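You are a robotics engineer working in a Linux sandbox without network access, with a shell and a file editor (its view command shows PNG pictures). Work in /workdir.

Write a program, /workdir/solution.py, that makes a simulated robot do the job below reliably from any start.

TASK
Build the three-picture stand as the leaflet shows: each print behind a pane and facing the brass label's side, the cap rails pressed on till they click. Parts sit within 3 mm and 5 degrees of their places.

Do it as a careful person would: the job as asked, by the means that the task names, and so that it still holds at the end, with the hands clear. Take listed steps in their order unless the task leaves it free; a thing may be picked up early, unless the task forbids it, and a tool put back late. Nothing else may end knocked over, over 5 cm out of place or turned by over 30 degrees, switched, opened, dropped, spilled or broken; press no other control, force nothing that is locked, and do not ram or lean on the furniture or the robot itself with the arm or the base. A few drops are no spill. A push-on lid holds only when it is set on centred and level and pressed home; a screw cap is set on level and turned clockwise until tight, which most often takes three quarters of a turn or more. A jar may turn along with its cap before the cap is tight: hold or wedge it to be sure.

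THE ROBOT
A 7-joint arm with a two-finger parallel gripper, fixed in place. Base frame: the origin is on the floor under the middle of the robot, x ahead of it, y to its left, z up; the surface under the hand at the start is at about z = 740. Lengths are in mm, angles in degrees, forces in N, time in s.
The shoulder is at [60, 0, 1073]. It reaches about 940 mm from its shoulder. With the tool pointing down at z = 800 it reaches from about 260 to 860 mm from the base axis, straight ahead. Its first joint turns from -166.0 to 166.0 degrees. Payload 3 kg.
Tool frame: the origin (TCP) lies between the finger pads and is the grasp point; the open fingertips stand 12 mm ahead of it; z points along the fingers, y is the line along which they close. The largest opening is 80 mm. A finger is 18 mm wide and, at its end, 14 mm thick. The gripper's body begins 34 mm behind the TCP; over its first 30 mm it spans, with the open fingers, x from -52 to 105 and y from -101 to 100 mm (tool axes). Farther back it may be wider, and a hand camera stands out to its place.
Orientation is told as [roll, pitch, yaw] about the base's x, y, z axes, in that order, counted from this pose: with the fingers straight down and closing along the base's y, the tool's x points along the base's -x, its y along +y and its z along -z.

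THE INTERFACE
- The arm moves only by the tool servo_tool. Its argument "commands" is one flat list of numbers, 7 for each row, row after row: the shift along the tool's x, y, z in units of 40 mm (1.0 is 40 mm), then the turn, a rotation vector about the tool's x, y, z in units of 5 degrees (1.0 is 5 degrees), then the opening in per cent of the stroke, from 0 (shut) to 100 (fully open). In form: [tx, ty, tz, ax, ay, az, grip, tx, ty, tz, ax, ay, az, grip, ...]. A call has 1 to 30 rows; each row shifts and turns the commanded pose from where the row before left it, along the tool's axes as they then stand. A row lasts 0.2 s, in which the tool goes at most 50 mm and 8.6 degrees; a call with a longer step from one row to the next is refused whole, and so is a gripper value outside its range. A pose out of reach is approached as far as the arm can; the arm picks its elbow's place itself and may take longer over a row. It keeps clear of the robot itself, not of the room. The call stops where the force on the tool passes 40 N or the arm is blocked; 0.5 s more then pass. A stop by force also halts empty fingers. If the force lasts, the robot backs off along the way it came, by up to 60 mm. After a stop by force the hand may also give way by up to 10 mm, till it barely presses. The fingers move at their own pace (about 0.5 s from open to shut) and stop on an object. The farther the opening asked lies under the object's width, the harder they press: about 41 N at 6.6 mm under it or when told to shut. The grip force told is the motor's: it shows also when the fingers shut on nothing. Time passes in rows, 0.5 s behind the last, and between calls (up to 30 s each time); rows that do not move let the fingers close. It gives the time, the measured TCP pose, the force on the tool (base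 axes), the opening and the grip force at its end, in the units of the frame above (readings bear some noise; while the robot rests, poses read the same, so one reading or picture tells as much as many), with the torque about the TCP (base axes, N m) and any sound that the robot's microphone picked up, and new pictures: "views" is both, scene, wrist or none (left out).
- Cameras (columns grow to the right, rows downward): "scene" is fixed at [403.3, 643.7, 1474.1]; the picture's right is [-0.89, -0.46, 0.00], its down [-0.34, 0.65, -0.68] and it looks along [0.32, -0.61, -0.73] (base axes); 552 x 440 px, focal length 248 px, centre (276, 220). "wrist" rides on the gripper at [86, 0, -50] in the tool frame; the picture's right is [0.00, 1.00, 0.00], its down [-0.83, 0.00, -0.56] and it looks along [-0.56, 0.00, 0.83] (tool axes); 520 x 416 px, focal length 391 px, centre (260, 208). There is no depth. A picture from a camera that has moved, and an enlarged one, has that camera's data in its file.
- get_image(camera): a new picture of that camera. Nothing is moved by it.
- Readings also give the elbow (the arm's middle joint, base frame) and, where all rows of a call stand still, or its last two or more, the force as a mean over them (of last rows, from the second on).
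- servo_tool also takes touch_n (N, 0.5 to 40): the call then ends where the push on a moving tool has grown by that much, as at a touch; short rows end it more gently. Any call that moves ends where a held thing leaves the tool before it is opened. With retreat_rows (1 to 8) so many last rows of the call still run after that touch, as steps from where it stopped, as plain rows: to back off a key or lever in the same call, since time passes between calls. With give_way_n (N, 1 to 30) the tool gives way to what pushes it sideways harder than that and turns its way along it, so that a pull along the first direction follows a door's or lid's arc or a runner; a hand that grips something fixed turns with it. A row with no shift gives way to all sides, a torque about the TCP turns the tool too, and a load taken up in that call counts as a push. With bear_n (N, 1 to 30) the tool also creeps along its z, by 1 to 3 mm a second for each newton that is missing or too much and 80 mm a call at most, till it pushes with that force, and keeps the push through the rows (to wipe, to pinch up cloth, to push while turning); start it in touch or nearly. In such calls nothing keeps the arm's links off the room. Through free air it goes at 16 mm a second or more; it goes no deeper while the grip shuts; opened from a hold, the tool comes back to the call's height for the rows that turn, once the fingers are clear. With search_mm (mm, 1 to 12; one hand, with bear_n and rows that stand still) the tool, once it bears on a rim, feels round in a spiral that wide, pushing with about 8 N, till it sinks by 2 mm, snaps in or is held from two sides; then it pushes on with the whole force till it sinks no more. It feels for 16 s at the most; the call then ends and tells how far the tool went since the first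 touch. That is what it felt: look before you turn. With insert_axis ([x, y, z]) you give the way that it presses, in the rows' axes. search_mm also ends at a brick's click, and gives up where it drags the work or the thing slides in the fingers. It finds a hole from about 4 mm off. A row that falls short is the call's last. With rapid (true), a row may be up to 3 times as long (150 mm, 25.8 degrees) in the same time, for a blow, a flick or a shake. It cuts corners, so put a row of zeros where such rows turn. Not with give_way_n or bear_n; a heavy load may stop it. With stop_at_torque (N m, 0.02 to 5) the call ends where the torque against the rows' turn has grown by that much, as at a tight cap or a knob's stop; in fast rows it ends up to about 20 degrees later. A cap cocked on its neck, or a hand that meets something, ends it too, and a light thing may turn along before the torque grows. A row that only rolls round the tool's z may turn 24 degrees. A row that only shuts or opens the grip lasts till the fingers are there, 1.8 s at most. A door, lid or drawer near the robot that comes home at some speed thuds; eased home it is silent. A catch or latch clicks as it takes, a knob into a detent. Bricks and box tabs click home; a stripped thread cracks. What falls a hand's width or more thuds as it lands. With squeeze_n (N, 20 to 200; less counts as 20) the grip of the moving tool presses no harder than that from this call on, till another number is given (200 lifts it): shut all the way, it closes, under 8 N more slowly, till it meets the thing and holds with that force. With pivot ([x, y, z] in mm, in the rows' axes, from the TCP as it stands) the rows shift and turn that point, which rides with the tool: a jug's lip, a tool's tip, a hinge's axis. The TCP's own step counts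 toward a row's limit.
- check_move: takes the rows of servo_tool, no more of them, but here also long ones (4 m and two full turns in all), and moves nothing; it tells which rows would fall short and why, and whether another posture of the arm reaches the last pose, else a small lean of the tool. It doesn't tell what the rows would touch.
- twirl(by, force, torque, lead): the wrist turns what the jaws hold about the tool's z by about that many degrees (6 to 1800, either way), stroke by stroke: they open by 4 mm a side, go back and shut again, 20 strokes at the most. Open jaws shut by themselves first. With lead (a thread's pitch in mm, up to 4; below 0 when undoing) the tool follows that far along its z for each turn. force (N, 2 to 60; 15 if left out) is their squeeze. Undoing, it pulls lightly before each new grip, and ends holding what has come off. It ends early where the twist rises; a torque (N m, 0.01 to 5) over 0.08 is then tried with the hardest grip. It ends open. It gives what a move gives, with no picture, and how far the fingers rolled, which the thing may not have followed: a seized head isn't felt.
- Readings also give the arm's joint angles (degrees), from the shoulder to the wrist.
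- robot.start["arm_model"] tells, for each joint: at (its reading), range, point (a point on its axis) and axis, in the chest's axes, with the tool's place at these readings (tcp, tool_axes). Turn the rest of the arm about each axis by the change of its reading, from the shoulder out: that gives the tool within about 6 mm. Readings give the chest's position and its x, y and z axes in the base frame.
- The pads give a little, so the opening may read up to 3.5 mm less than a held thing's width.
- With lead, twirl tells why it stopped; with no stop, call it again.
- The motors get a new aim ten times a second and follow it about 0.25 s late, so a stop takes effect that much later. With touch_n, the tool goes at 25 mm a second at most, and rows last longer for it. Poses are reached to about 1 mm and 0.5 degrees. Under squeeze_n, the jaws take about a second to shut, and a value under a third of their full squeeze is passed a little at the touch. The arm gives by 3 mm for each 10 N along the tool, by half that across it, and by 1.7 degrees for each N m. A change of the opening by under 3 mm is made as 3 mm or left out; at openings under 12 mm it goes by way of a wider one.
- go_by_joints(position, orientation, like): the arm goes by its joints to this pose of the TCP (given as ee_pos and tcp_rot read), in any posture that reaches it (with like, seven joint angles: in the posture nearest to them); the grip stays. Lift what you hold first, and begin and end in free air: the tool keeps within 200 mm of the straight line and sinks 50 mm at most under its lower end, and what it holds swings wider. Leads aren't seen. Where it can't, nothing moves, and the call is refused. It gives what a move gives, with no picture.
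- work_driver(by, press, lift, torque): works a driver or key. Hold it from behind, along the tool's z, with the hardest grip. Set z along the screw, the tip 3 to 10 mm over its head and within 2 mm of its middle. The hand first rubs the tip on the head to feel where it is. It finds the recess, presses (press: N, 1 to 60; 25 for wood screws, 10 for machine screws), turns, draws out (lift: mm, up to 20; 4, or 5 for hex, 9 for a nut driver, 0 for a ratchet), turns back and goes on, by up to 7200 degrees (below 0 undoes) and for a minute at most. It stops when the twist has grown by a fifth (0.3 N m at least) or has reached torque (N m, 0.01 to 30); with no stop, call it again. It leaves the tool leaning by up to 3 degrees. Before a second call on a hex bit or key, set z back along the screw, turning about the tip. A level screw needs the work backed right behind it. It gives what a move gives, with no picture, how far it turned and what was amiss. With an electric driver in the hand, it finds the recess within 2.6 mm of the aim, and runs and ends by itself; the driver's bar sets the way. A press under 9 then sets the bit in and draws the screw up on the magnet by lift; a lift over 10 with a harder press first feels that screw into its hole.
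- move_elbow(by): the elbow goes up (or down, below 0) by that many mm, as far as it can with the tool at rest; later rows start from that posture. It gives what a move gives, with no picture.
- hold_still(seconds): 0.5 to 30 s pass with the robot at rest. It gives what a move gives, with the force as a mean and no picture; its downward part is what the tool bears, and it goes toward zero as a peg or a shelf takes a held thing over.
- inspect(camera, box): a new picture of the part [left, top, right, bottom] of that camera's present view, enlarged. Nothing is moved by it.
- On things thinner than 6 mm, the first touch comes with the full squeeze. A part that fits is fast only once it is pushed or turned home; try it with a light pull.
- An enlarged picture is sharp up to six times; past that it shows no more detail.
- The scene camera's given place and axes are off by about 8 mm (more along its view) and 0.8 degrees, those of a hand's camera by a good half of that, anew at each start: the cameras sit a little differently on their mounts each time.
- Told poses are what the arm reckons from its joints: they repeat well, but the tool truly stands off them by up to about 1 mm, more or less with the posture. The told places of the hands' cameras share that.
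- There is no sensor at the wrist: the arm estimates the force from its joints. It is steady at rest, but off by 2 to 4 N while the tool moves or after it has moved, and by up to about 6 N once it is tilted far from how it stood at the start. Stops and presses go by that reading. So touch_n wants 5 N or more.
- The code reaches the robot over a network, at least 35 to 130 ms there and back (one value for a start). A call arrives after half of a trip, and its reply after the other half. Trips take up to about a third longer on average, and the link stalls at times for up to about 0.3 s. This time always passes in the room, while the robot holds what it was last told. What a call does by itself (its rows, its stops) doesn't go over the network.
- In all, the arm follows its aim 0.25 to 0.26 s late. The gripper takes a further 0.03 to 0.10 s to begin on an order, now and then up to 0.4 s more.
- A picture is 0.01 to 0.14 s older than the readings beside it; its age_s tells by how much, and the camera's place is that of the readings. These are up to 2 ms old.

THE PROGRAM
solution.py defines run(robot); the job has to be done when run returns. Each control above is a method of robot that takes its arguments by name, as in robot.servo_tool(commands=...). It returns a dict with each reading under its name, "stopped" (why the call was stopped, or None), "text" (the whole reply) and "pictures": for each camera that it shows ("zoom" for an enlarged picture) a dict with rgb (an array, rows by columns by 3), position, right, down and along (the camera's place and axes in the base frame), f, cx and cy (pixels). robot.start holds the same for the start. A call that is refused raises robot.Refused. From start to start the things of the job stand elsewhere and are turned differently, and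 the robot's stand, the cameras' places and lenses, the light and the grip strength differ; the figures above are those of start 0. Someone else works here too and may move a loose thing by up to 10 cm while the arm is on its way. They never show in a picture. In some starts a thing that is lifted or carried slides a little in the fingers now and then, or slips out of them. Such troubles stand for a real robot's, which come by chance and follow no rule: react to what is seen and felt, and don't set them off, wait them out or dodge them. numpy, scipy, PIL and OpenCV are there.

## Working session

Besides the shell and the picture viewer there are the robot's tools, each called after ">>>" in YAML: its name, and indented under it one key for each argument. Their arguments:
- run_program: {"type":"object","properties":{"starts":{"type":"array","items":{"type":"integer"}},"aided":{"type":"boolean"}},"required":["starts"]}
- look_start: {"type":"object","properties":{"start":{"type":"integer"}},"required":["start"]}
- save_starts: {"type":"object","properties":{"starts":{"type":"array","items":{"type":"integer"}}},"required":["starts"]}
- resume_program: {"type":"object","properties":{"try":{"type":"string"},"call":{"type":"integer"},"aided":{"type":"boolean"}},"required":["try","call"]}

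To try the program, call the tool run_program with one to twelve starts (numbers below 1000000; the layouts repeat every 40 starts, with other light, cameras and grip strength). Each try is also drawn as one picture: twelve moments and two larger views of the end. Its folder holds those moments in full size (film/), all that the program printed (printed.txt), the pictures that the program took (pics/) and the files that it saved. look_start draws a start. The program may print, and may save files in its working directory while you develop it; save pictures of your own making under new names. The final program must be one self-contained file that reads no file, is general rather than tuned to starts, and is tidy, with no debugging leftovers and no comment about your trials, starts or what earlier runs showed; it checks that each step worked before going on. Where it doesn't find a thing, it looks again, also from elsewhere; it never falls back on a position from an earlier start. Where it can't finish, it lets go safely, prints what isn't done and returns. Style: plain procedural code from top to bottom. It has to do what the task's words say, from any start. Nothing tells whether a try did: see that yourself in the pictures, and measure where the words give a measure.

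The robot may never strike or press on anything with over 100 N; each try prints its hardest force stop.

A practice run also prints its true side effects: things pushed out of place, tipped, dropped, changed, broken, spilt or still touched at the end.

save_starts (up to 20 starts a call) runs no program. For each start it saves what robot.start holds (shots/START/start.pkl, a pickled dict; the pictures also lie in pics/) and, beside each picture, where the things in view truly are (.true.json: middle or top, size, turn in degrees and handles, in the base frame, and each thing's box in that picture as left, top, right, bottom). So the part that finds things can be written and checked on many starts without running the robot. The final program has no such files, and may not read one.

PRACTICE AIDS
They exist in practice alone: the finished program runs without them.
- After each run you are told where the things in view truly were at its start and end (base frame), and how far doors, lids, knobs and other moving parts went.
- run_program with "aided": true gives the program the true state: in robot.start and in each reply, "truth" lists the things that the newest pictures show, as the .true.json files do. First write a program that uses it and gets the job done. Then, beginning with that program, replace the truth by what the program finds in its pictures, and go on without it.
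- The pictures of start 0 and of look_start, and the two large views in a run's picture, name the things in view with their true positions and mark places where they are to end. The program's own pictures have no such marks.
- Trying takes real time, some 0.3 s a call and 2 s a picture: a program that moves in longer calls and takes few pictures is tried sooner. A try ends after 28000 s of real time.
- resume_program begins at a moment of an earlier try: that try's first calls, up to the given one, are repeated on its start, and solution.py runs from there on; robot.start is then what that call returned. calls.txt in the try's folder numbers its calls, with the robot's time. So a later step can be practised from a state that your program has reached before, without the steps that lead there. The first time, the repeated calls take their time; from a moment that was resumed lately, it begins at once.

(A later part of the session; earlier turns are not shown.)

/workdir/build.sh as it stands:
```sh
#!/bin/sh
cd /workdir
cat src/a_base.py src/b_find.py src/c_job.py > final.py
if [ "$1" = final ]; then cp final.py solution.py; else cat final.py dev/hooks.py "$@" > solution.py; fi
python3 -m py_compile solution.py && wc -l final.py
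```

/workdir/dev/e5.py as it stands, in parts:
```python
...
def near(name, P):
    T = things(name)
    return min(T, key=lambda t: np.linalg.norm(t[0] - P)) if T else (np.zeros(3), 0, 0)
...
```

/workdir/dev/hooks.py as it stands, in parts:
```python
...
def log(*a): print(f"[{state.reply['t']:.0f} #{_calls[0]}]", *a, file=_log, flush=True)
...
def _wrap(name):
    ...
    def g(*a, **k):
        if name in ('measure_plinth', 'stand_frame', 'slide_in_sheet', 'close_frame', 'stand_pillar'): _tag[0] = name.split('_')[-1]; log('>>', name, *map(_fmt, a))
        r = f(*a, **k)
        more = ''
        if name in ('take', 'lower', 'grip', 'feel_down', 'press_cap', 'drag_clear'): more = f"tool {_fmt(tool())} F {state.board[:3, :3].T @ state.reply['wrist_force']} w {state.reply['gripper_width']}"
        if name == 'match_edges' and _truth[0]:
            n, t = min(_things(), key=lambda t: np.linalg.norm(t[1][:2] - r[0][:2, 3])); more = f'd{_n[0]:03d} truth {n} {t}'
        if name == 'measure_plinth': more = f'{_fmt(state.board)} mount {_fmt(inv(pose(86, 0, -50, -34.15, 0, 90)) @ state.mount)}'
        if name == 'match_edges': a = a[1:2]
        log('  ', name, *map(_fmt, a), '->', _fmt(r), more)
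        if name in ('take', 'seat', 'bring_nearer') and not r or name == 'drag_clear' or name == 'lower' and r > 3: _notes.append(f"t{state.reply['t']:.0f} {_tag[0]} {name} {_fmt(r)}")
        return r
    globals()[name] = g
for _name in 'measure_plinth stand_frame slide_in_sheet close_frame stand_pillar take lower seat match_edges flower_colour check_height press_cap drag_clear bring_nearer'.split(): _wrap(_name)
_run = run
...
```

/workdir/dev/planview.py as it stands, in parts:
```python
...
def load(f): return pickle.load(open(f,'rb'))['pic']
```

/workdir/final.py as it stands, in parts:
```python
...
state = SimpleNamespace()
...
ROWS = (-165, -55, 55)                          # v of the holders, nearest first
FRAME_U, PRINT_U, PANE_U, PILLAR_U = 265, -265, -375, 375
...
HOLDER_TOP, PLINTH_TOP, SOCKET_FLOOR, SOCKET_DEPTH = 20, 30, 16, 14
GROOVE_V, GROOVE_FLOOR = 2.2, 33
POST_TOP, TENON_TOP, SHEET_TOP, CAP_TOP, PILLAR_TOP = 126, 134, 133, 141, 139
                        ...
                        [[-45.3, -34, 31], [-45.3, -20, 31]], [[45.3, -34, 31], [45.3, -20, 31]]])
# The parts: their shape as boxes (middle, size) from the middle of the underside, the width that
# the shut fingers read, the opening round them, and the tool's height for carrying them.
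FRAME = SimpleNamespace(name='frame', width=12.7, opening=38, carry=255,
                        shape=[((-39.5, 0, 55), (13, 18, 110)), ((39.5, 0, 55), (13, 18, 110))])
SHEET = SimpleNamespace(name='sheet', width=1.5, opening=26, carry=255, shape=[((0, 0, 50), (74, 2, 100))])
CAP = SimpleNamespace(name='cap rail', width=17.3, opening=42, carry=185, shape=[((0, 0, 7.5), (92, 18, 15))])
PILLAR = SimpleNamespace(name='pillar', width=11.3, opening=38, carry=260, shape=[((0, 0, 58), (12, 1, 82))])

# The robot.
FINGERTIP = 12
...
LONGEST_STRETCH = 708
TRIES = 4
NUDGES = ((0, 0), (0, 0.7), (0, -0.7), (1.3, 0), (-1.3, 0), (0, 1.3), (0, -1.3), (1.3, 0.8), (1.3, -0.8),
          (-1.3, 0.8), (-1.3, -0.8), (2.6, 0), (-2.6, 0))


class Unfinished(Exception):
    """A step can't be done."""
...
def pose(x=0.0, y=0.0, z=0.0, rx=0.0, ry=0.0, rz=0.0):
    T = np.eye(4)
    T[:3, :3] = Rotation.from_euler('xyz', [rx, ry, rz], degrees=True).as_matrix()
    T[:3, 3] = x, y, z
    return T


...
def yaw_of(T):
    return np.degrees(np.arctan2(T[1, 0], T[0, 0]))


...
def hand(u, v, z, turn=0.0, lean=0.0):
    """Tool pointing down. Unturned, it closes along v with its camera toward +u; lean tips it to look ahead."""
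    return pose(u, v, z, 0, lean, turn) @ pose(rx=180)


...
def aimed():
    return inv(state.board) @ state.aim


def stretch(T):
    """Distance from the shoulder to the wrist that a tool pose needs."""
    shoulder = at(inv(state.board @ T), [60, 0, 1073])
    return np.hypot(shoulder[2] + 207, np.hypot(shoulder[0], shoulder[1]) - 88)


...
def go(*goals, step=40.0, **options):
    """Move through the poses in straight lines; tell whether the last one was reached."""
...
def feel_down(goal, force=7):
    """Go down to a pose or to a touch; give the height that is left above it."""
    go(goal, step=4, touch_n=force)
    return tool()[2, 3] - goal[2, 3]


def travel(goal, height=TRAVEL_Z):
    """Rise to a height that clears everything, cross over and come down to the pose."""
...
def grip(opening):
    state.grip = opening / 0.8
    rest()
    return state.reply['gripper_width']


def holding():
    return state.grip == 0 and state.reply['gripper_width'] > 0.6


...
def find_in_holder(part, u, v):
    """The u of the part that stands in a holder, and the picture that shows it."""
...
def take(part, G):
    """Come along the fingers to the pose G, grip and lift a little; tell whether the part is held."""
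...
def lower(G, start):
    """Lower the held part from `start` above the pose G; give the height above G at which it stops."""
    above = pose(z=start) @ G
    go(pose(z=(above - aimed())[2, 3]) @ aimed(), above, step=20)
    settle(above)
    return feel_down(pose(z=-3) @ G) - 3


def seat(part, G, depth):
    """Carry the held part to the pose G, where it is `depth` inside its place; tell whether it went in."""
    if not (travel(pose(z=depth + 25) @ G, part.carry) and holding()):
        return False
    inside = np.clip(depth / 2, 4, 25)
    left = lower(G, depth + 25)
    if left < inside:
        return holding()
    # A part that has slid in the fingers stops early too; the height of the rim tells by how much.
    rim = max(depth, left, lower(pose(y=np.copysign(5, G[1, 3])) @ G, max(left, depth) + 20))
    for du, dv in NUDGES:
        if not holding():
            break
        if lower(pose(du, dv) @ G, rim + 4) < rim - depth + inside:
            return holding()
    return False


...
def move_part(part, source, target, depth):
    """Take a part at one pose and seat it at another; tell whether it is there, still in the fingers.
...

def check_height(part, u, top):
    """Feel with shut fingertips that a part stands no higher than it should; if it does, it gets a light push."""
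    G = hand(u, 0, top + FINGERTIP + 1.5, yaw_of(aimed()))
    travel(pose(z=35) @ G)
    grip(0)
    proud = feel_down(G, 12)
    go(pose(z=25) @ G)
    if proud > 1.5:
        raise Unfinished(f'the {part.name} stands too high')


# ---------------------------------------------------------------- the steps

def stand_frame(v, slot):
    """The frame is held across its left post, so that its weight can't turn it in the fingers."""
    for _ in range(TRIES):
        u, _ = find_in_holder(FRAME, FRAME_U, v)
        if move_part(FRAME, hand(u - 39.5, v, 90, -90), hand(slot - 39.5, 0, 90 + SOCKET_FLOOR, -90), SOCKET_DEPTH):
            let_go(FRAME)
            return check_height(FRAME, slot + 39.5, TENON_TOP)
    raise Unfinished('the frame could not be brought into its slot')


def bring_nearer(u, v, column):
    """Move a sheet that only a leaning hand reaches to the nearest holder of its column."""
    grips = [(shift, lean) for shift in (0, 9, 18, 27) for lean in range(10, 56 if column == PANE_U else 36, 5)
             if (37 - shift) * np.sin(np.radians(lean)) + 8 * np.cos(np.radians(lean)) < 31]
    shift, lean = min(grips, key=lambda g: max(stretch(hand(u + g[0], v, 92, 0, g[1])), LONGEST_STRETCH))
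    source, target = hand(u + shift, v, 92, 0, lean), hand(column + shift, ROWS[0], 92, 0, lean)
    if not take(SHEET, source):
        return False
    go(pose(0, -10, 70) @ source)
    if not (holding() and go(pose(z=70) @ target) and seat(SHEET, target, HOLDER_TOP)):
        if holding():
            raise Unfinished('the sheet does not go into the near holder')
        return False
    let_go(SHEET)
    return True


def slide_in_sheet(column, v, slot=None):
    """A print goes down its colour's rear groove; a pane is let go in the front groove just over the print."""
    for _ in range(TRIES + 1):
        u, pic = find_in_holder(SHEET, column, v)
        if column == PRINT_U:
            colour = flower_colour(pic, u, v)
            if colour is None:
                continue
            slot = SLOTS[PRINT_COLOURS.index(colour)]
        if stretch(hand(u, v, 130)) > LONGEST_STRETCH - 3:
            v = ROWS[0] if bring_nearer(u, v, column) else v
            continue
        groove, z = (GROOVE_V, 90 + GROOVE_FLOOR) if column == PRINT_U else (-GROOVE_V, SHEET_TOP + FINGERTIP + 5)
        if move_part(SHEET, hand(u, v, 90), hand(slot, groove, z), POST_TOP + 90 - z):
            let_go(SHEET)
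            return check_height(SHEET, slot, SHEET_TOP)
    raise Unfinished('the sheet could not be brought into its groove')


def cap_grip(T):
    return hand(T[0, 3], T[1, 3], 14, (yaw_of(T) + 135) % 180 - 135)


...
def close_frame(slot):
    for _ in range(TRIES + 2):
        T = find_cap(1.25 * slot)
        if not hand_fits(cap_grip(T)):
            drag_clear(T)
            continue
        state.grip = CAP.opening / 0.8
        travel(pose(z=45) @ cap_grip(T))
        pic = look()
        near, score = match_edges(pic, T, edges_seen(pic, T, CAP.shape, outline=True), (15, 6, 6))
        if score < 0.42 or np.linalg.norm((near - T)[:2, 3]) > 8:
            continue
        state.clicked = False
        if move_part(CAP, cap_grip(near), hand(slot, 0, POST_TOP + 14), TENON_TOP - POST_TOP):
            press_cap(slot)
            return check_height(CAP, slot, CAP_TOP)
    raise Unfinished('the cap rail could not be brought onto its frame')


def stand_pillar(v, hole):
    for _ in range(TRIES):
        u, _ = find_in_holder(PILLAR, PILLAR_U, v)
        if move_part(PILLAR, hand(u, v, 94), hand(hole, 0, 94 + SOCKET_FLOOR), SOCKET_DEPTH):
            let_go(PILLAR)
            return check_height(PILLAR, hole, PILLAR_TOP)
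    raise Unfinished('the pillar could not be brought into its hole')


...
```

View /workdir/runs/004_start0/pics/008_zoom.png

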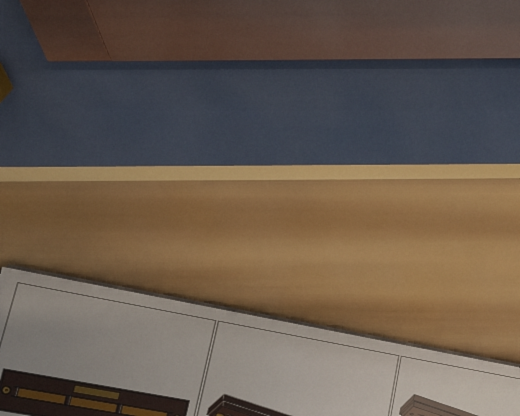

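View /workdir/runs/004_start0/pics/001_zoom.png

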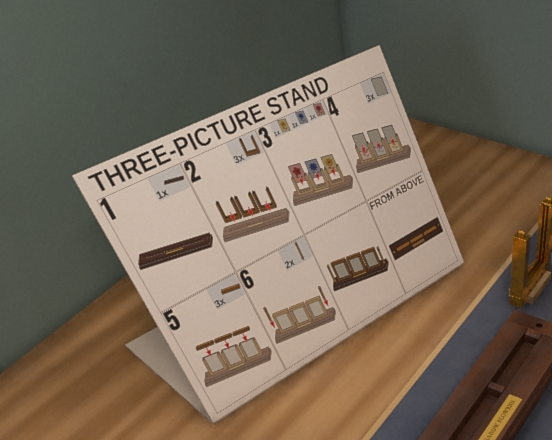

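```bash
cd /workdir; git init -q 2>/dev/null; cp -r src src_v1; python3 - <<'E'
import re
a=open('src/a_base.py').read()
a=a.replace("""# The parts: their shape as boxes (middle, size) from the middle of the underside, the width that
# the shut fingers read, the opening round them, and the tool's height for carrying them.
FRAME = SimpleNamespace(name='frame', width=12.7, opening=38, carry=255,
                        shape=[((-39.5, 0, 55), (13, 18, 110)), ((39.5, 0, 55), (13, 18, 110))])
SHEET = SimpleNamespace(name='sheet', width=1.5, opening=26, carry=255, shape=[((0, 0, 50), (74, 2, 100))])
CAP = SimpleNamespace(name='cap rail', width=17.3, opening=42, carry=185, shape=[((0, 0, 7.5), (92, 18, 15))])
PILLAR = SimpleNamespace(name='pillar', width=11.3, opening=38, carry=260, shape=[((0, 0, 58), (12, 1, 82))])
""","""# The parts: the height at which they are held, the width that the shut fingers read, the opening round
# them, the tool's height for carrying them, the steps (u, v) in which their place is felt for, and their
# shape as boxes (middle, size) from the middle of the underside.
FRAME = SimpleNamespace(name='frame', held_at=90, width=12.7, opening=38, carry=255, nudge=(1.3, 0.8),
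                        shape=[((-39.5, 0, 55), (13, 18, 110)), ((39.5, 0, 55), (13, 18, 110))])
SHEET = SimpleNamespace(name='sheet', held_at=70, width=1.5, opening=26, carry=240, nudge=(1.3, 0.7),
                        shape=[((0, 0, 50), (74, 2, 100))])
CAP = SimpleNamespace(name='cap rail', held_at=14, width=17.3, opening=42, carry=185, nudge=(1.3, 0.8),
                      shape=[((0, 0, 7.5), (92, 18, 15))])
PILLAR = SimpleNamespace(name='pillar', held_at=90.5, width=11.3, opening=38, carry=260, nudge=(1.5, 1.3),
                         shape=[((0, 0, 58), (12, 1, 82))])
""")
a=a.replace("""NUDGES = ((0, 0), (0, 0.7), (0, -0.7), (1.3, 0), (-1.3, 0), (0, 1.3), (0, -1.3), (1.3, 0.8), (1.3, -0.8),
          (-1.3, 0.8), (-1.3, -0.8), (2.6, 0), (-2.6, 0))
""","""NUDGES = sorted(((i, j) for i in range(-3, 4) for j in range(-2, 3) if i * i + 2 * j * j < 10),
                key=lambda n: 1.2 * n[0] ** 2 + n[1] ** 2)
""")
open('src/a_base.py','w').write(a)
c=open('src/c_job.py').read()
c=c.replace("""    if not (travel(pose(z=depth + 25) @ G, part.carry) and holding()):
        return False
    inside = np.clip(depth / 2, 4, 25)
    left = lower(G, depth + 25)
""","""    if not (travel(pose(z=depth + 30) @ G, part.carry) and holding()):
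        return False
    inside = np.clip(depth / 2, 4, 25)
    left = lower(G, depth + 30)
""")
c=c.replace("""    for du, dv in NUDGES:
        if not holding():
            break
        if lower(pose(du, dv) @ G, rim + 4) < rim - depth + inside:""","""    for nudge in np.multiply(NUDGES, part.nudge):
        if not holding():
            break
        if lower(pose(*nudge) @ G, rim + 4) < rim - depth + inside:""")
old=c[c.index("def check_height"):c.index("# ---------------------------------------------------------------- the steps")]
c=c.replace(old,'''def check_height(part, u, top):
    """Feel with shut fingertips that a part stands in its place; on a sheet they only come near."""
    G = hand(u, 0, top + FINGERTIP, yaw_of(aimed()))
    travel(pose(z=35) @ G)
    grip(0)
    if holding():
        raise Unfinished(f'the {part.name} stayed in the fingers')
    press = -1.5 if part is SHEET else 5
    proud = feel_down(pose(z=-press) @ G, 12) - press
    go(pose(z=25) @ G)
    if abs(proud) > 3:
        raise Unfinished(f'the {part.name} does not stand in its place')


''')
c=c.replace("""        if move_part(FRAME, hand(u - 39.5, v, 90, -90), hand(slot - 39.5, 0, 90 + SOCKET_FLOOR, -90), SOCKET_DEPTH):
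""","""        source, target = hand(u - 39.5, v, FRAME.held_at, -90), hand(slot - 39.5, 0, FRAME.held_at + SOCKET_FLOOR, -90)
        if move_part(FRAME, source, target, SOCKET_DEPTH):
""")
old=c[c.index("def bring_nearer"):c.index("    if not take(SHEET, source):")]
c=c.replace(old,'''def leaning_grip(u, v, column):
    """Shift, height and lean of the deepest grip that reaches a far sheet with the gripper's body clear."""
    grips = []
    for shift in (0, 9, 18, 27):
        for lean in range(10, 56 if column == PANE_U else 36, 5):
            sin, cos = np.sin(np.radians(lean)), np.cos(np.radians(lean))
            z = max(SHEET.held_at, 100 - (31 - (37 - shift) * sin) / cos, HOLDER_TOP + 5.5 + 105 * sin - 34 * cos)
            grips.append((max(stretch(hand(u + shift, v, z, 0, lean)), LONGEST_STRETCH), z, lean, shift))
    _, z, lean, shift = min(g for g in grips if g[1] < 93)
    return shift, z, lean


def bring_nearer(u, v, column):
    """Move a sheet that only a leaning hand reaches to the nearest holder of its column."""
    shift, z, lean = leaning_grip(u, v, column)
    source, target = hand(u + shift, v, z, 0, lean), hand(column + shift, ROWS[0], z, 0, lean)
''')
c=c.replace("""        groove, z = (GROOVE_V, 90 + GROOVE_FLOOR) if column == PRINT_U else (-GROOVE_V, SHEET_TOP + FINGERTIP + 5)
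        if move_part(SHEET, hand(u, v, 90), hand(slot, groove, z), POST_TOP + 90 - z):
""","""        target = (hand(slot, GROOVE_V, GROOVE_FLOOR + SHEET.held_at) if column == PRINT_U else
                  hand(slot, -GROOVE_V, SHEET_TOP + FINGERTIP + 5))
        if move_part(SHEET, hand(u, v, SHEET.held_at), target, POST_TOP + SHEET.held_at - target[2, 3]):
""")
c=c.replace("hand(T[0, 3], T[1, 3], 14, (yaw_of","hand(T[0, 3], T[1, 3], CAP.held_at, (yaw_of").replace("hand(slot, 0, POST_TOP + 14)","hand(slot, 0, POST_TOP + CAP.held_at)")
c=c.replace("""def stand_pillar(v, hole):
    for _ in range(TRIES):
        u, _ = find_in_holder(PILLAR, PILLAR_U, v)
        if move_part(PILLAR, hand(u, v, 94), hand(hole, 0, 94 + SOCKET_FLOOR), SOCKET_DEPTH):
""","""def stand_pillar(v, hole):
    \"\"\"The pillar is let go with its pin part way in, so that the gripper's body stays above the cap rails.\"\"\"
    depth = 8.5
    for _ in range(TRIES):
        u, _ = find_in_holder(PILLAR, PILLAR_U, v)
        if move_part(PILLAR, hand(u, v, PILLAR.held_at), hand(hole, 0, PLINTH_TOP - depth + PILLAR.held_at), depth):
""")
open('src/c_job.py','w').write(c)
E
rm -rf .git; ./build.sh; python3 - <<'E'
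import sys; sys.path.insert(0,'/workdir')
import final as f, numpy as np, pickle, glob
print(len(f.NUDGES), f.NUDGES)
for s in (1,7,5,41):
    g=sorted(glob.glob(f'/workdir/runs/0*_start{s}/d0*pkl'))
    if not g: continue
    d=pickle.load(open(g[-1],'rb')); f.state.board=d['board']
    for col in (-265,-375):
        for v in f.ROWS:
            st=f.stretch(f.hand(col,v,130))
            if st>705: print(s,col,v,round(st),f.leaning_grip(col,v,col))
E
grep -n "feel_down\|check_height" runs/024_start3/log.txt | head -20
```

```text
737 final.py
23 [(0, 0), (0, -1), (0, 1), (-1, 0), (1, 0), (-1, -1), (-1, 1), (1, -1), (1, 1), (0, -2), (0, 2), (-2, 0), (2, 0), (-1, -2), (-1, 2), (1, -2), (1, 2), (-2, -1), (-2, 1), (2, -1), (2, 1), (-3, 0), (3, 0)]
1 -265 55 733 (27, 70, 30)
1 -375 55 785 (27, np.float64(92.00936581440857), 55)
7 -265 55 711 (27, 70, 30)
7 -375 55 771 (27, 70, 35)
5 -265 55 731 (27, 70, 30)
5 -375 55 783 (27, np.float64(92.00936581440857), 55)
41 -265 55 733 (27, 70, 30)
41 -375 55 785 (27, np.float64(92.00936581440857), 55)
8:[60 #49]    check_height frame 141.50 134 -> None 
15:[86 #67]    check_height frame 39.50 134 -> None 
22:[114 #85]    check_height frame -62.50 134 -> None 
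30:[145 #103]    check_height sheet 0 133 -> None 
38:[179 #124]    check_height sheet -102 133 -> None 
46:[212 #143]    check_height sheet 102 133 -> None 
53:[246 #164]    check_height sheet -102 133 -> None 
60:[278 #184]    check_height sheet 0 133 -> None 
67:[310 #202]    check_height sheet 102 133 -> None 
77:[338 #222]    check_height cap rail -102 141 -> None 
87:[367 #243]    check_height cap rail 0 141 -> None 
100:[412 #275]    check_height cap rail 102 141 -> None 
107:[443 #295]    check_height pillar -170 139 -> None 
114:[476 #318]    check_height pillar 170 139 -> None 
```

```bash
cd /workdir; python3 - <<'E'
import sys; sys.path.insert(0,'/workdir')
import final as f, numpy as np, pickle, glob
for s in (1,7):
    g=sorted(glob.glob(f'/workdir/runs/0*_start{s}/d0*pkl'))
    d=pickle.load(open(g[-1],'rb')); f.state.board=d['board']
    print(s, f.yaw_of(d['board']), d['board'][:3,3])
    for col in (-265,-375):
        for lean in (25,30,35,40,45,50,55):
            print(col,lean,[round(f.stretch(f.hand(col+27,55,z,0,lean))) for z in (70,92,117)], round(f.stretch(f.hand(col+27,45,140,0,lean))))
E
grep -n -B6 -A3 "bring_nearer" runs/024_start1/log.txt | cut -c1-220
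```

```text
1 -45.00000000000001 [494.27416998 543.50757595 749.        ]
-265 25 [697, 695, 694] 684
-265 30 [694, 692, 690] 679
-265 35 [691, 689, 686] 676
-265 40 [689, 686, 684] 673
-265 45 [688, 685, 682] 670
-265 50 [687, 684, 681] 669
-265 55 [688, 684, 680] 668
-375 25 [737, 735, 733] 724
-375 30 [732, 730, 728] 718
-375 35 [728, 725, 723] 713
-375 40 [724, 722, 719] 708
-375 45 [722, 719, 716] 704
-375 50 [720, 716, 713] 701
-375 55 [719, 715, 711] 699
7 -45.00000000000001 [423.27416998 543.50757595 749.        ]
-265 25 [667, 665, 664] 654
-265 30 [663, 661, 659] 648
-265 35 [660, 657, 654] 644
-265 40 [657, 654, 651] 640
-265 45 [655, 651, 648] 637
-265 50 [654, 650, 646] 634
-265 55 [653, 649, 645] 632
-375 25 [716, 714, 712] 702
-375 30 [710, 707, 705] 696
-375 35 [705, 702, 700] 689
-375 40 [701, 698, 695] 684
-375 45 [698, 694, 691] 680
-375 50 [695, 691, 688] 676
-375 55 [694, 690, 686] 674
42-[196 #123]    flower_colour pic -264.64 55 -> yellow 
43-[205 #128]    take sheet [-264.6   55.    92.    -0.    20.     0. ] -> True tool [-264.5   54.3  115.9   -0.1   20.1    0.1] F [-0.4  1.3 -0.4] w 1.5
44-[212 #133]    lower [-265. -165.   92.   -0.   20.    0.] 45 -> 18.41 tool [-264.7 -165.3  110.4   -0.1   20.     0.1] F [-0.6  1.5 -0.7] w 1.5
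45-[217 #136]    lower [-265. -170.   92.   -0.   20.    0.] 40 -> 18.81 tool [-265.1 -169.4  110.8   -0.1   20.1    0.1] F [ 0.3 -0.7  2.5] w 1.5
46-[220 #138]    lower [-265. -165.   92.   -0.   20.    0.] 24 -> -1.29 tool [-265.  -164.2   90.7   -0.1   20.1    0.1] F [0.1 1.  2.1] w 1.5
47-[220 #138]    seat sheet [-265. -165.   92.   -0.   20.    0.] 20 -> True 
48:[222 #140]    bring_nearer -264.64 55 -265 -> True 
49-[227 #143]    match_edges [-265. -165.    0.    0.    0.    0.] -> ([-265.  -163.9    0.     0.     0.     0.4], 0.63) d016 truth yellow flower print [-264.9 -164.2   49.8   -0.1    0. ]
50-[227 #143]    flower_colour pic -265.00 -165 -> yellow 
51-[238 #150]    take sheet [-265. -165.   90.   -0.    0.    0.] -> True tool [-265.2 -165.5  114.9   -0.     0.1   -0. ] F [-2.   0.4 -0.5] w 0.8
--
69-[322 #193]    slide_in_sheet -375 -55 0 -> None 
70-[322 #193] >> slide_in_sheet -375 55 102
71-[326 #196]    match_edges [-375.   55.    0.    0.    0.    0.] -> ([-375.    58.5    0.     0.     0.     0.2], 0.63) d019 truth acrylic pane [-374.1   57.3   49.8   -0.1    1. ]
72-[336 #201]    take sheet [-348.   55.   92.   -0.   55.    0.] -> True tool [-347.9   54.1  116.3    0.2   55.1    0.4] F [1.1 2.5 0.7] w 1.5
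73-[348 #210]    lower [-348. -165.   92.   -0.   55.    0.] 45 -> -0.39 tool [-348.2 -164.9   91.6    0.3   55.1    0.4] F [0.6 1.6 1.9] w 1.5
74-[348 #210]    seat sheet [-348. -165.   92.   -0.   55.    0.] 20 -> True 
75:[350 #212]    bring_nearer -375.00 55 -375 -> True 
76-[355 #215]    match_edges [-375. -165.    0.    0.    0.    0.] -> ([-374.9 -164.7    0.     0.     0.     0.3], 0.55) d020 truth acrylic pane [-374.5 -164.7   49.8   -0.1    0. ]
77-[364 #219]    take sheet [-374.9 -165.    90.    -0.     0.     0. ] -> True tool [-374.2 -165.   114.9   -0.     0.1    0.2] F [-0.4  0.8  0.3] w 1.5
78-[377 #223]    lower [102.   -2.2 150.   -0.    0.    0. ] 91 -> -2.89 tool [101.6  -1.4 147.1   0.2   0.    0.2] F [-1.4 -0.1  0.4] w 1.5
```

```bash
cd /workdir; python3 - <<'E'
c=open('src/c_job.py').read()
c=c.replace("range(10, 56 if column == PANE_U else 36, 5)","range(10, 56 if column == PANE_U else 31, 5)")
c=c.replace("z = max(SHEET.held_at, 100 - (31 - (37 - shift) * sin) / cos, HOLDER_TOP + 5.5 + 105 * sin - 34 * cos)","z = max(SHEET.held_at + 1, 100 - (31 - (37 - shift) * sin) / cos, HOLDER_TOP + 5.5 + 105 * sin - 34 * cos)")
c=c.replace("""    go(pose(0, -10, 70) @ source)
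    if not (holding() and go(pose(z=70) @ target) and""","""    go(pose(0, -10, 170 - z) @ source)
    if not (holding() and go(pose(z=170 - z) @ target) and""")
open('src/c_job.py','w').write(c)
h=open('dev/hooks.py').read()
h=h.replace("for _name in 'measure_plinth stand_frame","for _name in 'feel_down measure_plinth stand_frame")
h=h.replace("        log('  ', name,","        if name != 'feel_down' or a[1:]: log('  ', name,")
open('dev/hooks.py','w').write(h)
E
./build.sh; python3 - <<'E'
import sys; sys.path.insert(0,'/workdir')
import final as f, numpy as np, pickle, glob
for s in (1,7,5,3,2):
    g=sorted(glob.glob(f'/workdir/runs/0*_start{s}/d0*pkl'))
    if not g: continue
    d=pickle.load(open(g[-1],'rb')); f.state.board=d['board']
    for col in (-265,-375):
        for v in f.ROWS:
            st=f.stretch(f.hand(col,v,130))
            if st>705: print(s,col,v,round(st),f.leaning_grip(col,v,col))
E
```

```text
737 final.py
1 -265 55 733 (27, 71, 15)
1 -375 55 785 (27, np.float64(92.00936581440857), 55)
7 -265 55 711 (27, 71, 10)
7 -375 55 771 (27, 71, 35)
5 -265 55 731 (27, 71, 15)
5 -375 55 783 (27, np.float64(92.00936581440857), 55)
```

>>> run_program:
  starts: [0,6,7,11,18,41,23,20]
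  aided: true

```text
start 0: the program ran to its end; ended at 154 s after 104 calls; force stops 0; side effects: none; picture: runs/031_start0/film.png
truly, at the start (base frame, mm): grooved gilt frame middle [737.0, -180.0, 808.0], turned -90.0 degrees; red flower print middle [628.0, 350.0, 799.0], turned -90.0 degrees; acrylic pane middle [738.0, 460.0, 799.0], turned -90.0 degrees; grooved gilt frame middle [627.0, -180.0, 808.0], turned -90.0 degrees; blue flower print middle [518.0, 350.0, 799.0], turned -90.0 degrees; acrylic pane middle [628.0, 460.0, 799.0], turned -90.0 degrees; grooved gilt frame middle [517.0, -180.0, 808.0], turned -90.0 degrees; yellow flower print middle [738.0, 350.0, 799.0], turned -90.0 degrees; acrylic pane middle [518.0, 460.0, 799.0], turned -90.0 degrees; brass pillar middle [707.0, -290.0, 810.0], turned -90.0 degrees; brass pillar middle [607.0, -290.0, 810.0], turned -90.0 degrees; cap rail middle [528.0, 216.0, 756.0], turned 107.0 degrees; cap rail middle [539.0, 64.0, 756.0], turned 57.0 degrees; cap rail middle [532.0, -58.0, 756.0], turned -38.0 degrees; mantel job board middle [627.0, 85.0, 754.0], turned -90.0 degrees; walnut plinth middle [682.0, 85.0, 764.0], turned -90.0 degrees
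truly, at the end (base frame, mm): grooved gilt frame middle [682.0, 187.0, 824.0], turned -90.0 degrees; red flower print middle [628.0, 350.0, 799.0], turned -90.0 degrees; acrylic pane middle [738.0, 460.0, 799.0], turned -90.0 degrees; grooved gilt frame middle [682.0, 85.0, 824.0], turned -90.0 degrees; blue flower print middle [685.0, 85.0, 832.0], turned -90.0 degrees; acrylic pane middle [628.0, 460.0, 799.0], turned -90.0 degrees; grooved gilt frame middle [682.0, -17.0, 824.0], turned -90.0 degrees; yellow flower print middle [738.0, 350.0, 799.0], turned -90.0 degrees; acrylic pane middle [518.0, 460.0, 799.0], turned -90.0 degrees; cap rail middle [528.0, 216.0, 756.0], turned 107.0 degrees; cap rail middle [539.0, 64.0, 756.0], turned 57.0 degrees; cap rail middle [532.0, -58.0, 756.0], turned -38.0 degrees; mantel job board middle [627.0, 85.0, 754.0], turned -90.0 degrees; walnut plinth middle [682.0, 85.0, 764.0], turned -90.0 degrees
Stopped: the sheet does not stand in its place. Not done: prints, panes, cap rails, pillars.

start 6: the program ran to its end; ended at 499 s after 305 calls; force stops 0; side effects: none; picture: runs/031_start6/film.png
truly, at the start (base frame, mm): grooved gilt frame middle [380.0, 637.0, 808.0], turned 0.0 degrees; red flower print middle [-150.0, 528.0, 799.0], turned 0.0 degrees; acrylic pane middle [-260.0, 638.0, 799.0], turned 0.0 degrees; grooved gilt frame middle [380.0, 527.0, 808.0], turned 0.0 degrees; blue flower print middle [-150.0, 418.0, 799.0], turned 0.0 degrees; acrylic pane middle [-260.0, 528.0, 799.0], turned 0.0 degrees; grooved gilt frame middle [380.0, 417.0, 808.0], turned 0.0 degrees; yellow flower print middle [-150.0, 638.0, 799.0], turned 0.0 degrees; acrylic pane middle [-260.0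, 418.0, 799.0], turned 0.0 degrees; brass pillar middle [490.0, 607.0, 810.0], turned 0.0 degrees; brass pillar middle [490.0, 507.0, 810.0], turned 0.0 degrees; cap rail middle [-10.0, 437.0, 756.0], turned 4.0 degrees; cap rail middle [104.0, 450.0, 756.0], turned -178.0 degrees; cap rail middle [240.0, 437.0, 756.0], turned 2.0 degrees; mantel job board middle [115.0, 527.0, 754.0], turned 0.0 degrees; walnut plinth middle [115.0, 582.0, 764.0], turned 0.0 degrees
truly, at the end (base frame, mm): grooved gilt frame middle [13.0, 582.0, 824.0], turned 0.0 degrees; red flower print middle [13.0, 584.0, 832.0], turned 0.0 degrees; acrylic pane middle [217.0, 580.0, 832.0], turned 0.0 degrees; grooved gilt frame middle [115.0, 582.0, 824.0], turned 0.0 degrees; blue flower print middle [115.0, 585.0, 832.0], turned 0.0 degrees; acrylic pane middle [115.0, 580.0, 832.0], turned 0.0 degrees; grooved gilt frame middle [217.0, 582.0, 824.0], turned 0.0 degrees; yellow flower print middle [217.0, 585.0, 832.0], turned 0.0 degrees; acrylic pane middle [13.0, 580.0, 832.0], turned 0.0 degrees; brass pillar middle [285.0, 582.0, 826.0], turned 0.0 degrees; brass pillar middle [-55.0, 582.0, 826.0], turned 0.0 degrees; cap rail middle [13.0, 582.0, 883.0], turned 0.0 degrees; cap rail middle [115.0, 582.0, 883.0], turned -180.0 degrees; cap rail middle [217.0, 582.0, 883.0], turned 0.0 degrees; mantel job board middle [115.0, 527.0, 754.0], turned 0.0 degrees; walnut plinth middle [115.0, 582.0, 764.0], turned 0.0 degrees
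The stand is built.
t234 sheet ['out of reach, approached as far as the arm can: row 15 (row ']

start 7: the program ran to its end; ended at 533 s after 333 calls; force stops 0; side effects: none; picture: runs/031_start7/film.png
truly, at the start (base frame, mm): grooved gilt frame middle [648.0, 394.0, 808.0], turned -45.0 degrees; red flower print middle [197.0, 692.0, 799.0], turned -45.0 degrees; acrylic pane middle [197.0, 847.0, 799.0], turned -45.0 degrees; grooved gilt frame middle [571.0, 316.0, 808.0], turned -45.0 degrees; blue flower print middle [119.0, 614.0, 799.0], turned -45.0 degrees; acrylic pane middle [119.0, 770.0, 799.0], turned -45.0 degrees; grooved gilt frame middle [493.0, 238.0, 808.0], turned -45.0 degrees; yellow flower print middle [275.0, 770.0, 799.0], turned -45.0 degrees; acrylic pane middle [41.0, 692.0, 799.0], turned -45.0 degrees; brass pillar middle [705.0, 295.0, 810.0], turned -45.0 degrees; brass pillar middle [634.0, 224.0, 810.0], turned -45.0 degrees; cap rail middle [218.0, 533.0, 756.0], turned 84.0 degrees; cap rail middle [324.0, 421.0, 756.0], turned -125.0 degrees; cap rail middle [408.0, 351.0, 756.0], turned -43.0 degrees
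truly, at the end (base frame, mm): grooved gilt frame middle [350.0, 615.0, 824.0], turned -45.0 degrees; red flower print middle [352.0, 616.0, 832.0], turned -45.0 degrees; acrylic pane middle [492.0, 469.0, 832.0], turned -45.0 degrees; grooved gilt frame middle [422.0, 543.0, 824.0], turned -45.0 degrees; blue flower print middle [424.0, 545.0, 832.0], turned -45.0 degrees; acrylic pane middle [421.0, 542.0, 832.0], turned -45.0 degrees; grooved gilt frame middle [494.0, 471.0, 824.0], turned -45.0 degrees; yellow flower print middle [496.0, 472.0, 832.0], turned -45.0 degrees; acrylic pane middle [349.0, 613.0, 832.0], turned -45.0 degrees; brass pillar middle [543.0, 422.0, 826.0], turned -45.0 degrees; brass pillar middle [302.0, 663.0, 826.0], turned -45.0 degrees; cap rail middle [350.0, 615.0, 883.0], turned 135.0 degrees; cap rail middle [422.0, 543.0, 883.0], turned -45.0 degrees; cap rail middle [494.0, 471.0, 883.0], turned -45.0 degrees; mantel job board middle [383.0, 504.0, 754.0], turned -45.0 degrees; walnut plinth middle [422.0, 543.0, 764.0], turned -45.0 degrees
The stand is built.
t171 sheet lower 93.64
t175 sheet lower 93.64

start 11: the program ran to its end; ended at 517 s after 316 calls; force stops 1, the hardest at 40 N; side effects: none; picture: runs/031_start11/film.png
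truly, at the start (base frame, mm): grooved gilt frame middle [613.0, 359.0, 808.0], turned -45.0 degrees; red flower print middle [161.0, 656.0, 799.0], turned -45.0 degrees; acrylic pane middle [161.0, 812.0, 799.0], turned -45.0 degrees; grooved gilt frame middle [535.0, 281.0, 808.0], turned -45.0 degrees; blue flower print middle [84.0, 579.0, 799.0], turned -45.0 degrees; acrylic pane middle [84.0, 734.0, 799.0], turned -45.0 degrees; grooved gilt frame middle [457.0, 203.0, 808.0], turned -45.0 degrees; yellow flower print middle [239.0, 734.0, 799.0], turned -45.0 degrees; acrylic pane middle [6.0, 656.0, 799.0], turned -45.0 degrees; brass pillar middle [670.0, 260.0, 810.0], turned -45.0 degrees; brass pillar middle [599.0, 189.0, 810.0], turned -45.0 degrees; cap rail middle [209.0, 481.0, 756.0], turned 7.0 degrees; cap rail middle [284.0, 404.0, 756.0], turned -48.0 degrees; cap rail middle [373.0, 316.0, 756.0], turned -43.0 degrees; walnut plinth middle [387.0, 507.0, 764.0], turned -45.0 degrees; mantel job board middle [348.0, 468.0, 754.0], turned -45.0 degrees
truly, at the end (base frame, mm): grooved gilt frame middle [315.0, 579.0, 824.0], turned -45.0 degrees; red flower print middle [317.0, 581.0, 832.0], turned -45.0 degrees; acrylic pane middle [457.0, 433.0, 832.0], turned -45.0 degrees; grooved gilt frame middle [387.0, 507.0, 824.0], turned -45.0 degrees; blue flower print middle [389.0, 509.0, 832.0], turned -45.0 degrees; acrylic pane middle [386.0, 505.0, 832.0], turned -45.0 degrees; grooved gilt frame middle [459.0, 435.0, 824.0], turned -45.0 degrees; yellow flower print middle [460.0, 437.0, 832.0], turned -45.0 degrees; acrylic pane middle [313.0, 578.0, 832.0], turned -45.0 degrees; brass pillar middle [507.0, 387.0, 826.0], turned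 -45.0 degrees; brass pillar middle [267.0, 627.0, 826.0], turned -45.0 degrees; cap rail middle [315.0, 579.0, 883.0], turned 135.0 degrees; cap rail middle [387.0, 507.0, 883.0], turned -45.0 degrees; cap rail middle [459.0, 435.0, 883.0], turned -45.0 degrees; mantel job board middle [348.0, 468.0, 754.0], turned -45.0 degrees; walnut plinth middle [387.0, 507.0, 764.0], turned -45.0 degrees
The stand is built.
t410 frame ['heard: snap', 'stops so far: 1, the hardest at 40 N', 'stopped in row 10: the force on the tool passed its limit at']
t412 frame ['stops so far: 1, the hardest at 40 N']
t413 frame ['stops so far: 1, the hardest at 40 N']
t414 frame ['stops so far: 1, the hardest at 40 N']
t415 frame ['stops so far: 1, the hardest at 40 N']
t418 frame ['stops so far: 1, the hardest at 40 N']
t419 frame ['stops so far: 1, the hardest at 40 N']
t422 frame ['stops so far: 1, the hardest at 40 N']
t422 frame ['stops so far: 1, the hardest at 40 N']
t426 frame ['stops so far: 1, the hardest at 40 N']
t427 frame ['stops so far: 1, the hardest at 40 N']
t428 frame ['stops so far: 1, the hardest at 40 N']
t429 frame ['stops so far: 1, the hardest at 40 N']
t431 frame ['stops so far: 1, the hardest at 40 N']

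start 18: the program ran to its end; ended at 218 s after 140 calls; force stops 0; side effects: none; picture: runs/031_start18/film.png
truly, at the start (base frame, mm): grooved gilt frame middle [330.0, 687.0, 808.0], turned 0.0 degrees; red flower print middle [-200.0, 578.0, 799.0], turned 0.0 degrees; acrylic pane middle [-310.0, 688.0, 799.0], turned 0.0 degrees; grooved gilt frame middle [330.0, 577.0, 808.0], turned 0.0 degrees; blue flower print middle [-200.0, 468.0, 799.0], turned 0.0 degrees; acrylic pane middle [-310.0, 578.0, 799.0], turned 0.0 degrees; grooved gilt frame middle [330.0, 467.0, 808.0], turned 0.0 degrees; yellow flower print middle [-200.0, 688.0, 799.0], turned 0.0 degrees; acrylic pane middle [-310.0, 468.0, 799.0], turned 0.0 degrees; brass pillar middle [440.0, 657.0, 810.0], turned 0.0 degrees; brass pillar middle [440.0, 557.0, 810.0], turned 0.0 degrees; cap rail middle [-60.0, 487.0, 756.0], turned 4.0 degrees; cap rail middle [95.0, 492.0, 756.0], turned 108.0 degrees; cap rail middle [190.0, 487.0, 756.0], turned 2.0 degrees
truly, at the end (base frame, mm): grooved gilt frame middle [-36.0, 632.0, 824.0], turned 0.0 degrees; red flower print middle [-36.0, 635.0, 832.0], turned 0.0 degrees; acrylic pane middle [-310.0, 688.0, 799.0], turned 0.0 degrees; grooved gilt frame middle [65.0, 632.0, 824.0], turned 0.0 degrees; blue flower print middle [65.0, 635.0, 832.0], turned 0.0 degrees; acrylic pane middle [-310.0, 578.0, 799.0], turned 0.0 degrees; grooved gilt frame middle [168.0, 632.0, 824.0], turned 0.0 degrees; yellow flower print middle [168.0, 635.0, 832.0], turned 0.0 degrees; acrylic pane middle [-310.0, 468.0, 799.0], turned 0.0 degrees; brass pillar middle [440.0, 657.0, 810.0], turned 0.0 degrees; brass pillar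 middle [440.0, 557.0, 810.0], turned 0.0 degrees; cap rail middle [-60.0, 487.0, 756.0], turned 4.0 degrees; cap rail middle [95.0, 492.0, 756.0], turned 108.0 degrees; cap rail middle [190.0, 487.0, 756.0], turned 2.0 degrees; mantel job board middle [65.0, 577.0, 754.0], turned 0.0 degrees; walnut plinth middle [65.0, 632.0, 764.0], turned 0.0 degrees
Stopped: the sheet does not stand in its place. Not done: prints, panes, cap rails, pillars.

start 41: the program ran to its end; ended at 519 s after 326 calls; force stops 0; side effects: none; picture: runs/031_start41/film.png
truly, at the start (base frame, mm): grooved gilt frame middle [719.0, 394.0, 808.0], turned -45.0 degrees; red flower print middle [268.0, 692.0, 799.0], turned -45.0 degrees; acrylic pane middle [268.0, 847.0, 799.0], turned -45.0 degrees; grooved gilt frame middle [641.0, 316.0, 808.0], turned -45.0 degrees; blue flower print middle [190.0, 614.0, 799.0], turned -45.0 degrees; acrylic pane middle [190.0, 770.0, 799.0], turned -45.0 degrees; grooved gilt frame middle [564.0, 238.0, 808.0], turned -45.0 degrees; yellow flower print middle [345.0, 770.0, 799.0], turned -45.0 degrees; acrylic pane middle [112.0, 692.0, 799.0], turned -45.0 degrees; brass pillar middle [776.0, 295.0, 810.0], turned -45.0 degrees; brass pillar middle [705.0, 224.0, 810.0], turned -45.0 degrees; cap rail middle [302.0, 528.0, 756.0], turned -41.0 degrees; cap rail middle [402.0, 408.0, 756.0], turned -141.0 degrees; cap rail middle [479.0, 351.0, 756.0], turned -43.0 degrees; mantel job board middle [454.0, 503.0, 754.0], turned -45.0 degrees
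truly, at the end (base frame, mm): grooved gilt frame middle [421.0, 615.0, 824.0], turned -45.0 degrees; red flower print middle [423.0, 616.0, 832.0], turned -45.0 degrees; acrylic pane middle [564.0, 469.0, 832.0], turned -45.0 degrees; grooved gilt frame middle [493.0, 543.0, 824.0], turned -45.0 degrees; blue flower print middle [495.0, 544.0, 832.0], turned -45.0 degrees; acrylic pane middle [492.0, 541.0, 832.0], turned -45.0 degrees; grooved gilt frame middle [565.0, 471.0, 824.0], turned -45.0 degrees; yellow flower print middle [567.0, 472.0, 832.0], turned -45.0 degrees; acrylic pane middle [419.0, 613.0, 832.0], turned -45.0 degrees; brass pillar middle [613.0, 423.0, 826.0], turned -45.0 degrees; brass pillar middle [373.0, 663.0, 826.0], turned -45.0 degrees; cap rail middle [421.0, 615.0, 883.0], turned -45.0 degrees; cap rail middle [493.0, 543.0, 883.0], turned -45.0 degrees; cap rail middle [565.0, 471.0, 883.0], turned -45.0 degrees; mantel job board middle [454.0, 504.0, 754.0], turned -45.0 degrees; walnut plinth middle [493.0, 543.0, 764.0], turned -45.0 degrees
The stand is built.

start 23: the program ran to its end; ended at 191 s after 131 calls; force stops 0; side effects: none; picture: runs/031_start23/film.png
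truly, at the start (base frame, mm): grooved gilt frame middle [719.0, 394.0, 808.0], turned -45.0 degrees; red flower print middle [268.0, 692.0, 799.0], turned -45.0 degrees; acrylic pane middle [268.0, 847.0, 799.0], turned -45.0 degrees; grooved gilt frame middle [641.0, 316.0, 808.0], turned -45.0 degrees; blue flower print middle [190.0, 614.0, 799.0], turned -45.0 degrees; acrylic pane middle [190.0, 770.0, 799.0], turned -45.0 degrees; grooved gilt frame middle [564.0, 238.0, 808.0], turned -45.0 degrees; yellow flower print middle [345.0, 770.0, 799.0], turned -45.0 degrees; acrylic pane middle [112.0, 692.0, 799.0], turned -45.0 degrees; brass pillar middle [776.0, 295.0, 810.0], turned -45.0 degrees; brass pillar middle [705.0, 224.0, 810.0], turned -45.0 degrees; cap rail middle [302.0, 528.0, 756.0], turned -41.0 degrees; cap rail middle [412.0, 436.0, 756.0], turned 22.0 degrees; cap rail middle [503.0, 351.0, 756.0], turned -176.0 degrees
truly, at the end (base frame, mm): grooved gilt frame middle [421.0, 614.0, 824.0], turned -45.0 degrees; red flower print middle [423.0, 616.0, 832.0], turned -45.0 degrees; acrylic pane middle [268.0, 847.0, 799.0], turned -45.0 degrees; grooved gilt frame middle [493.0, 542.0, 824.0], turned -45.0 degrees; blue flower print middle [495.0, 544.0, 832.0], turned -45.0 degrees; acrylic pane middle [190.0, 770.0, 799.0], turned -45.0 degrees; grooved gilt frame middle [565.0, 470.0, 824.0], turned -45.0 degrees; yellow flower print middle [345.0, 770.0, 799.0], turned -45.0 degrees; acrylic pane middle [112.0, 692.0, 799.0], turned -45.0 degrees; brass pillar middle [776.0, 295.0, 810.0], turned -45.0 degrees; cap rail middle [302.0, 528.0, 756.0], turned -41.0 degrees; cap rail middle [412.0, 436.0, 756.0], turned 22.0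 degrees; mantel job board middle [454.0, 503.0, 754.0], turned -45.0 degrees; walnut plinth middle [493.0, 542.0, 764.0], turned -45.0 degrees
Stopped: the sheet does not stand in its place. Not done: prints, panes, cap rails, pillars.

start 20: the program ran to its end; ended at 150 s after 101 calls; force stops 0; side effects: none; picture: runs/031_start20/film.png
truly, at the start (base frame, mm): grooved gilt frame middle [648.0, 394.0, 808.0], turned -45.0 degrees; red flower print middle [197.0, 692.0, 799.0], turned -45.0 degrees; acrylic pane middle [197.0, 847.0, 799.0], turned -45.0 degrees; grooved gilt frame middle [571.0, 316.0, 808.0], turned -45.0 degrees; blue flower print middle [119.0, 614.0, 799.0], turned -45.0 degrees; acrylic pane middle [119.0, 770.0, 799.0], turned -45.0 degrees; grooved gilt frame middle [493.0, 238.0, 808.0], turned -45.0 degrees; yellow flower print middle [275.0, 770.0, 799.0], turned -45.0 degrees; acrylic pane middle [41.0, 692.0, 799.0], turned -45.0 degrees; brass pillar middle [705.0, 295.0, 810.0], turned -45.0 degrees; brass pillar middle [634.0, 224.0, 810.0], turned -45.0 degrees; cap rail middle [231.0, 528.0, 756.0], turned -41.0 degrees; cap rail middle [320.0, 440.0, 756.0], turned -48.0 degrees; cap rail middle [396.0, 351.0, 756.0], turned 49.0 degrees; walnut plinth middle [422.0, 542.0, 764.0], turned -45.0 degrees; mantel job board middle [383.0, 503.0, 754.0], turned -45.0 degrees
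truly, at the end (base frame, mm): grooved gilt frame middle [350.0, 615.0, 824.0], turned -45.0 degrees; red flower print middle [197.0, 692.0, 799.0], turned -45.0 degrees; acrylic pane middle [197.0, 847.0, 799.0], turned -45.0 degrees; grooved gilt frame middle [422.0, 543.0, 824.0], turned -45.0 degrees; blue flower print middle [424.0, 545.0, 832.0], turned -45.0 degrees; acrylic pane middle [119.0, 770.0, 799.0], turned -45.0 degrees; grooved gilt frame middle [494.0, 470.0, 824.0], turned -45.0 degrees; yellow flower print middle [275.0, 770.0, 799.0], turned -45.0 degrees; acrylic pane middle [41.0, 692.0, 799.0], turned -45.0 degrees; brass pillar middle [705.0, 295.0, 810.0], turned -45.0 degrees; brass pillar middle [634.0, 224.0, 810.0], turned -45.0 degrees; cap rail middle [231.0, 528.0, 756.0], turned -41.0 degrees; cap rail middle [320.0, 440.0, 756.0], turned -48.0 degrees; cap rail middle [396.0, 351.0, 756.0], turned 49.0 degrees; mantel job board middle [383.0, 503.0, 754.0], turned -45.0 degrees; walnut plinth middle [422.0, 542.0, 764.0], turned -45.0 degrees
Stopped: the sheet does not stand in its place. Not done: prints, panes, cap rails, pillars.
```

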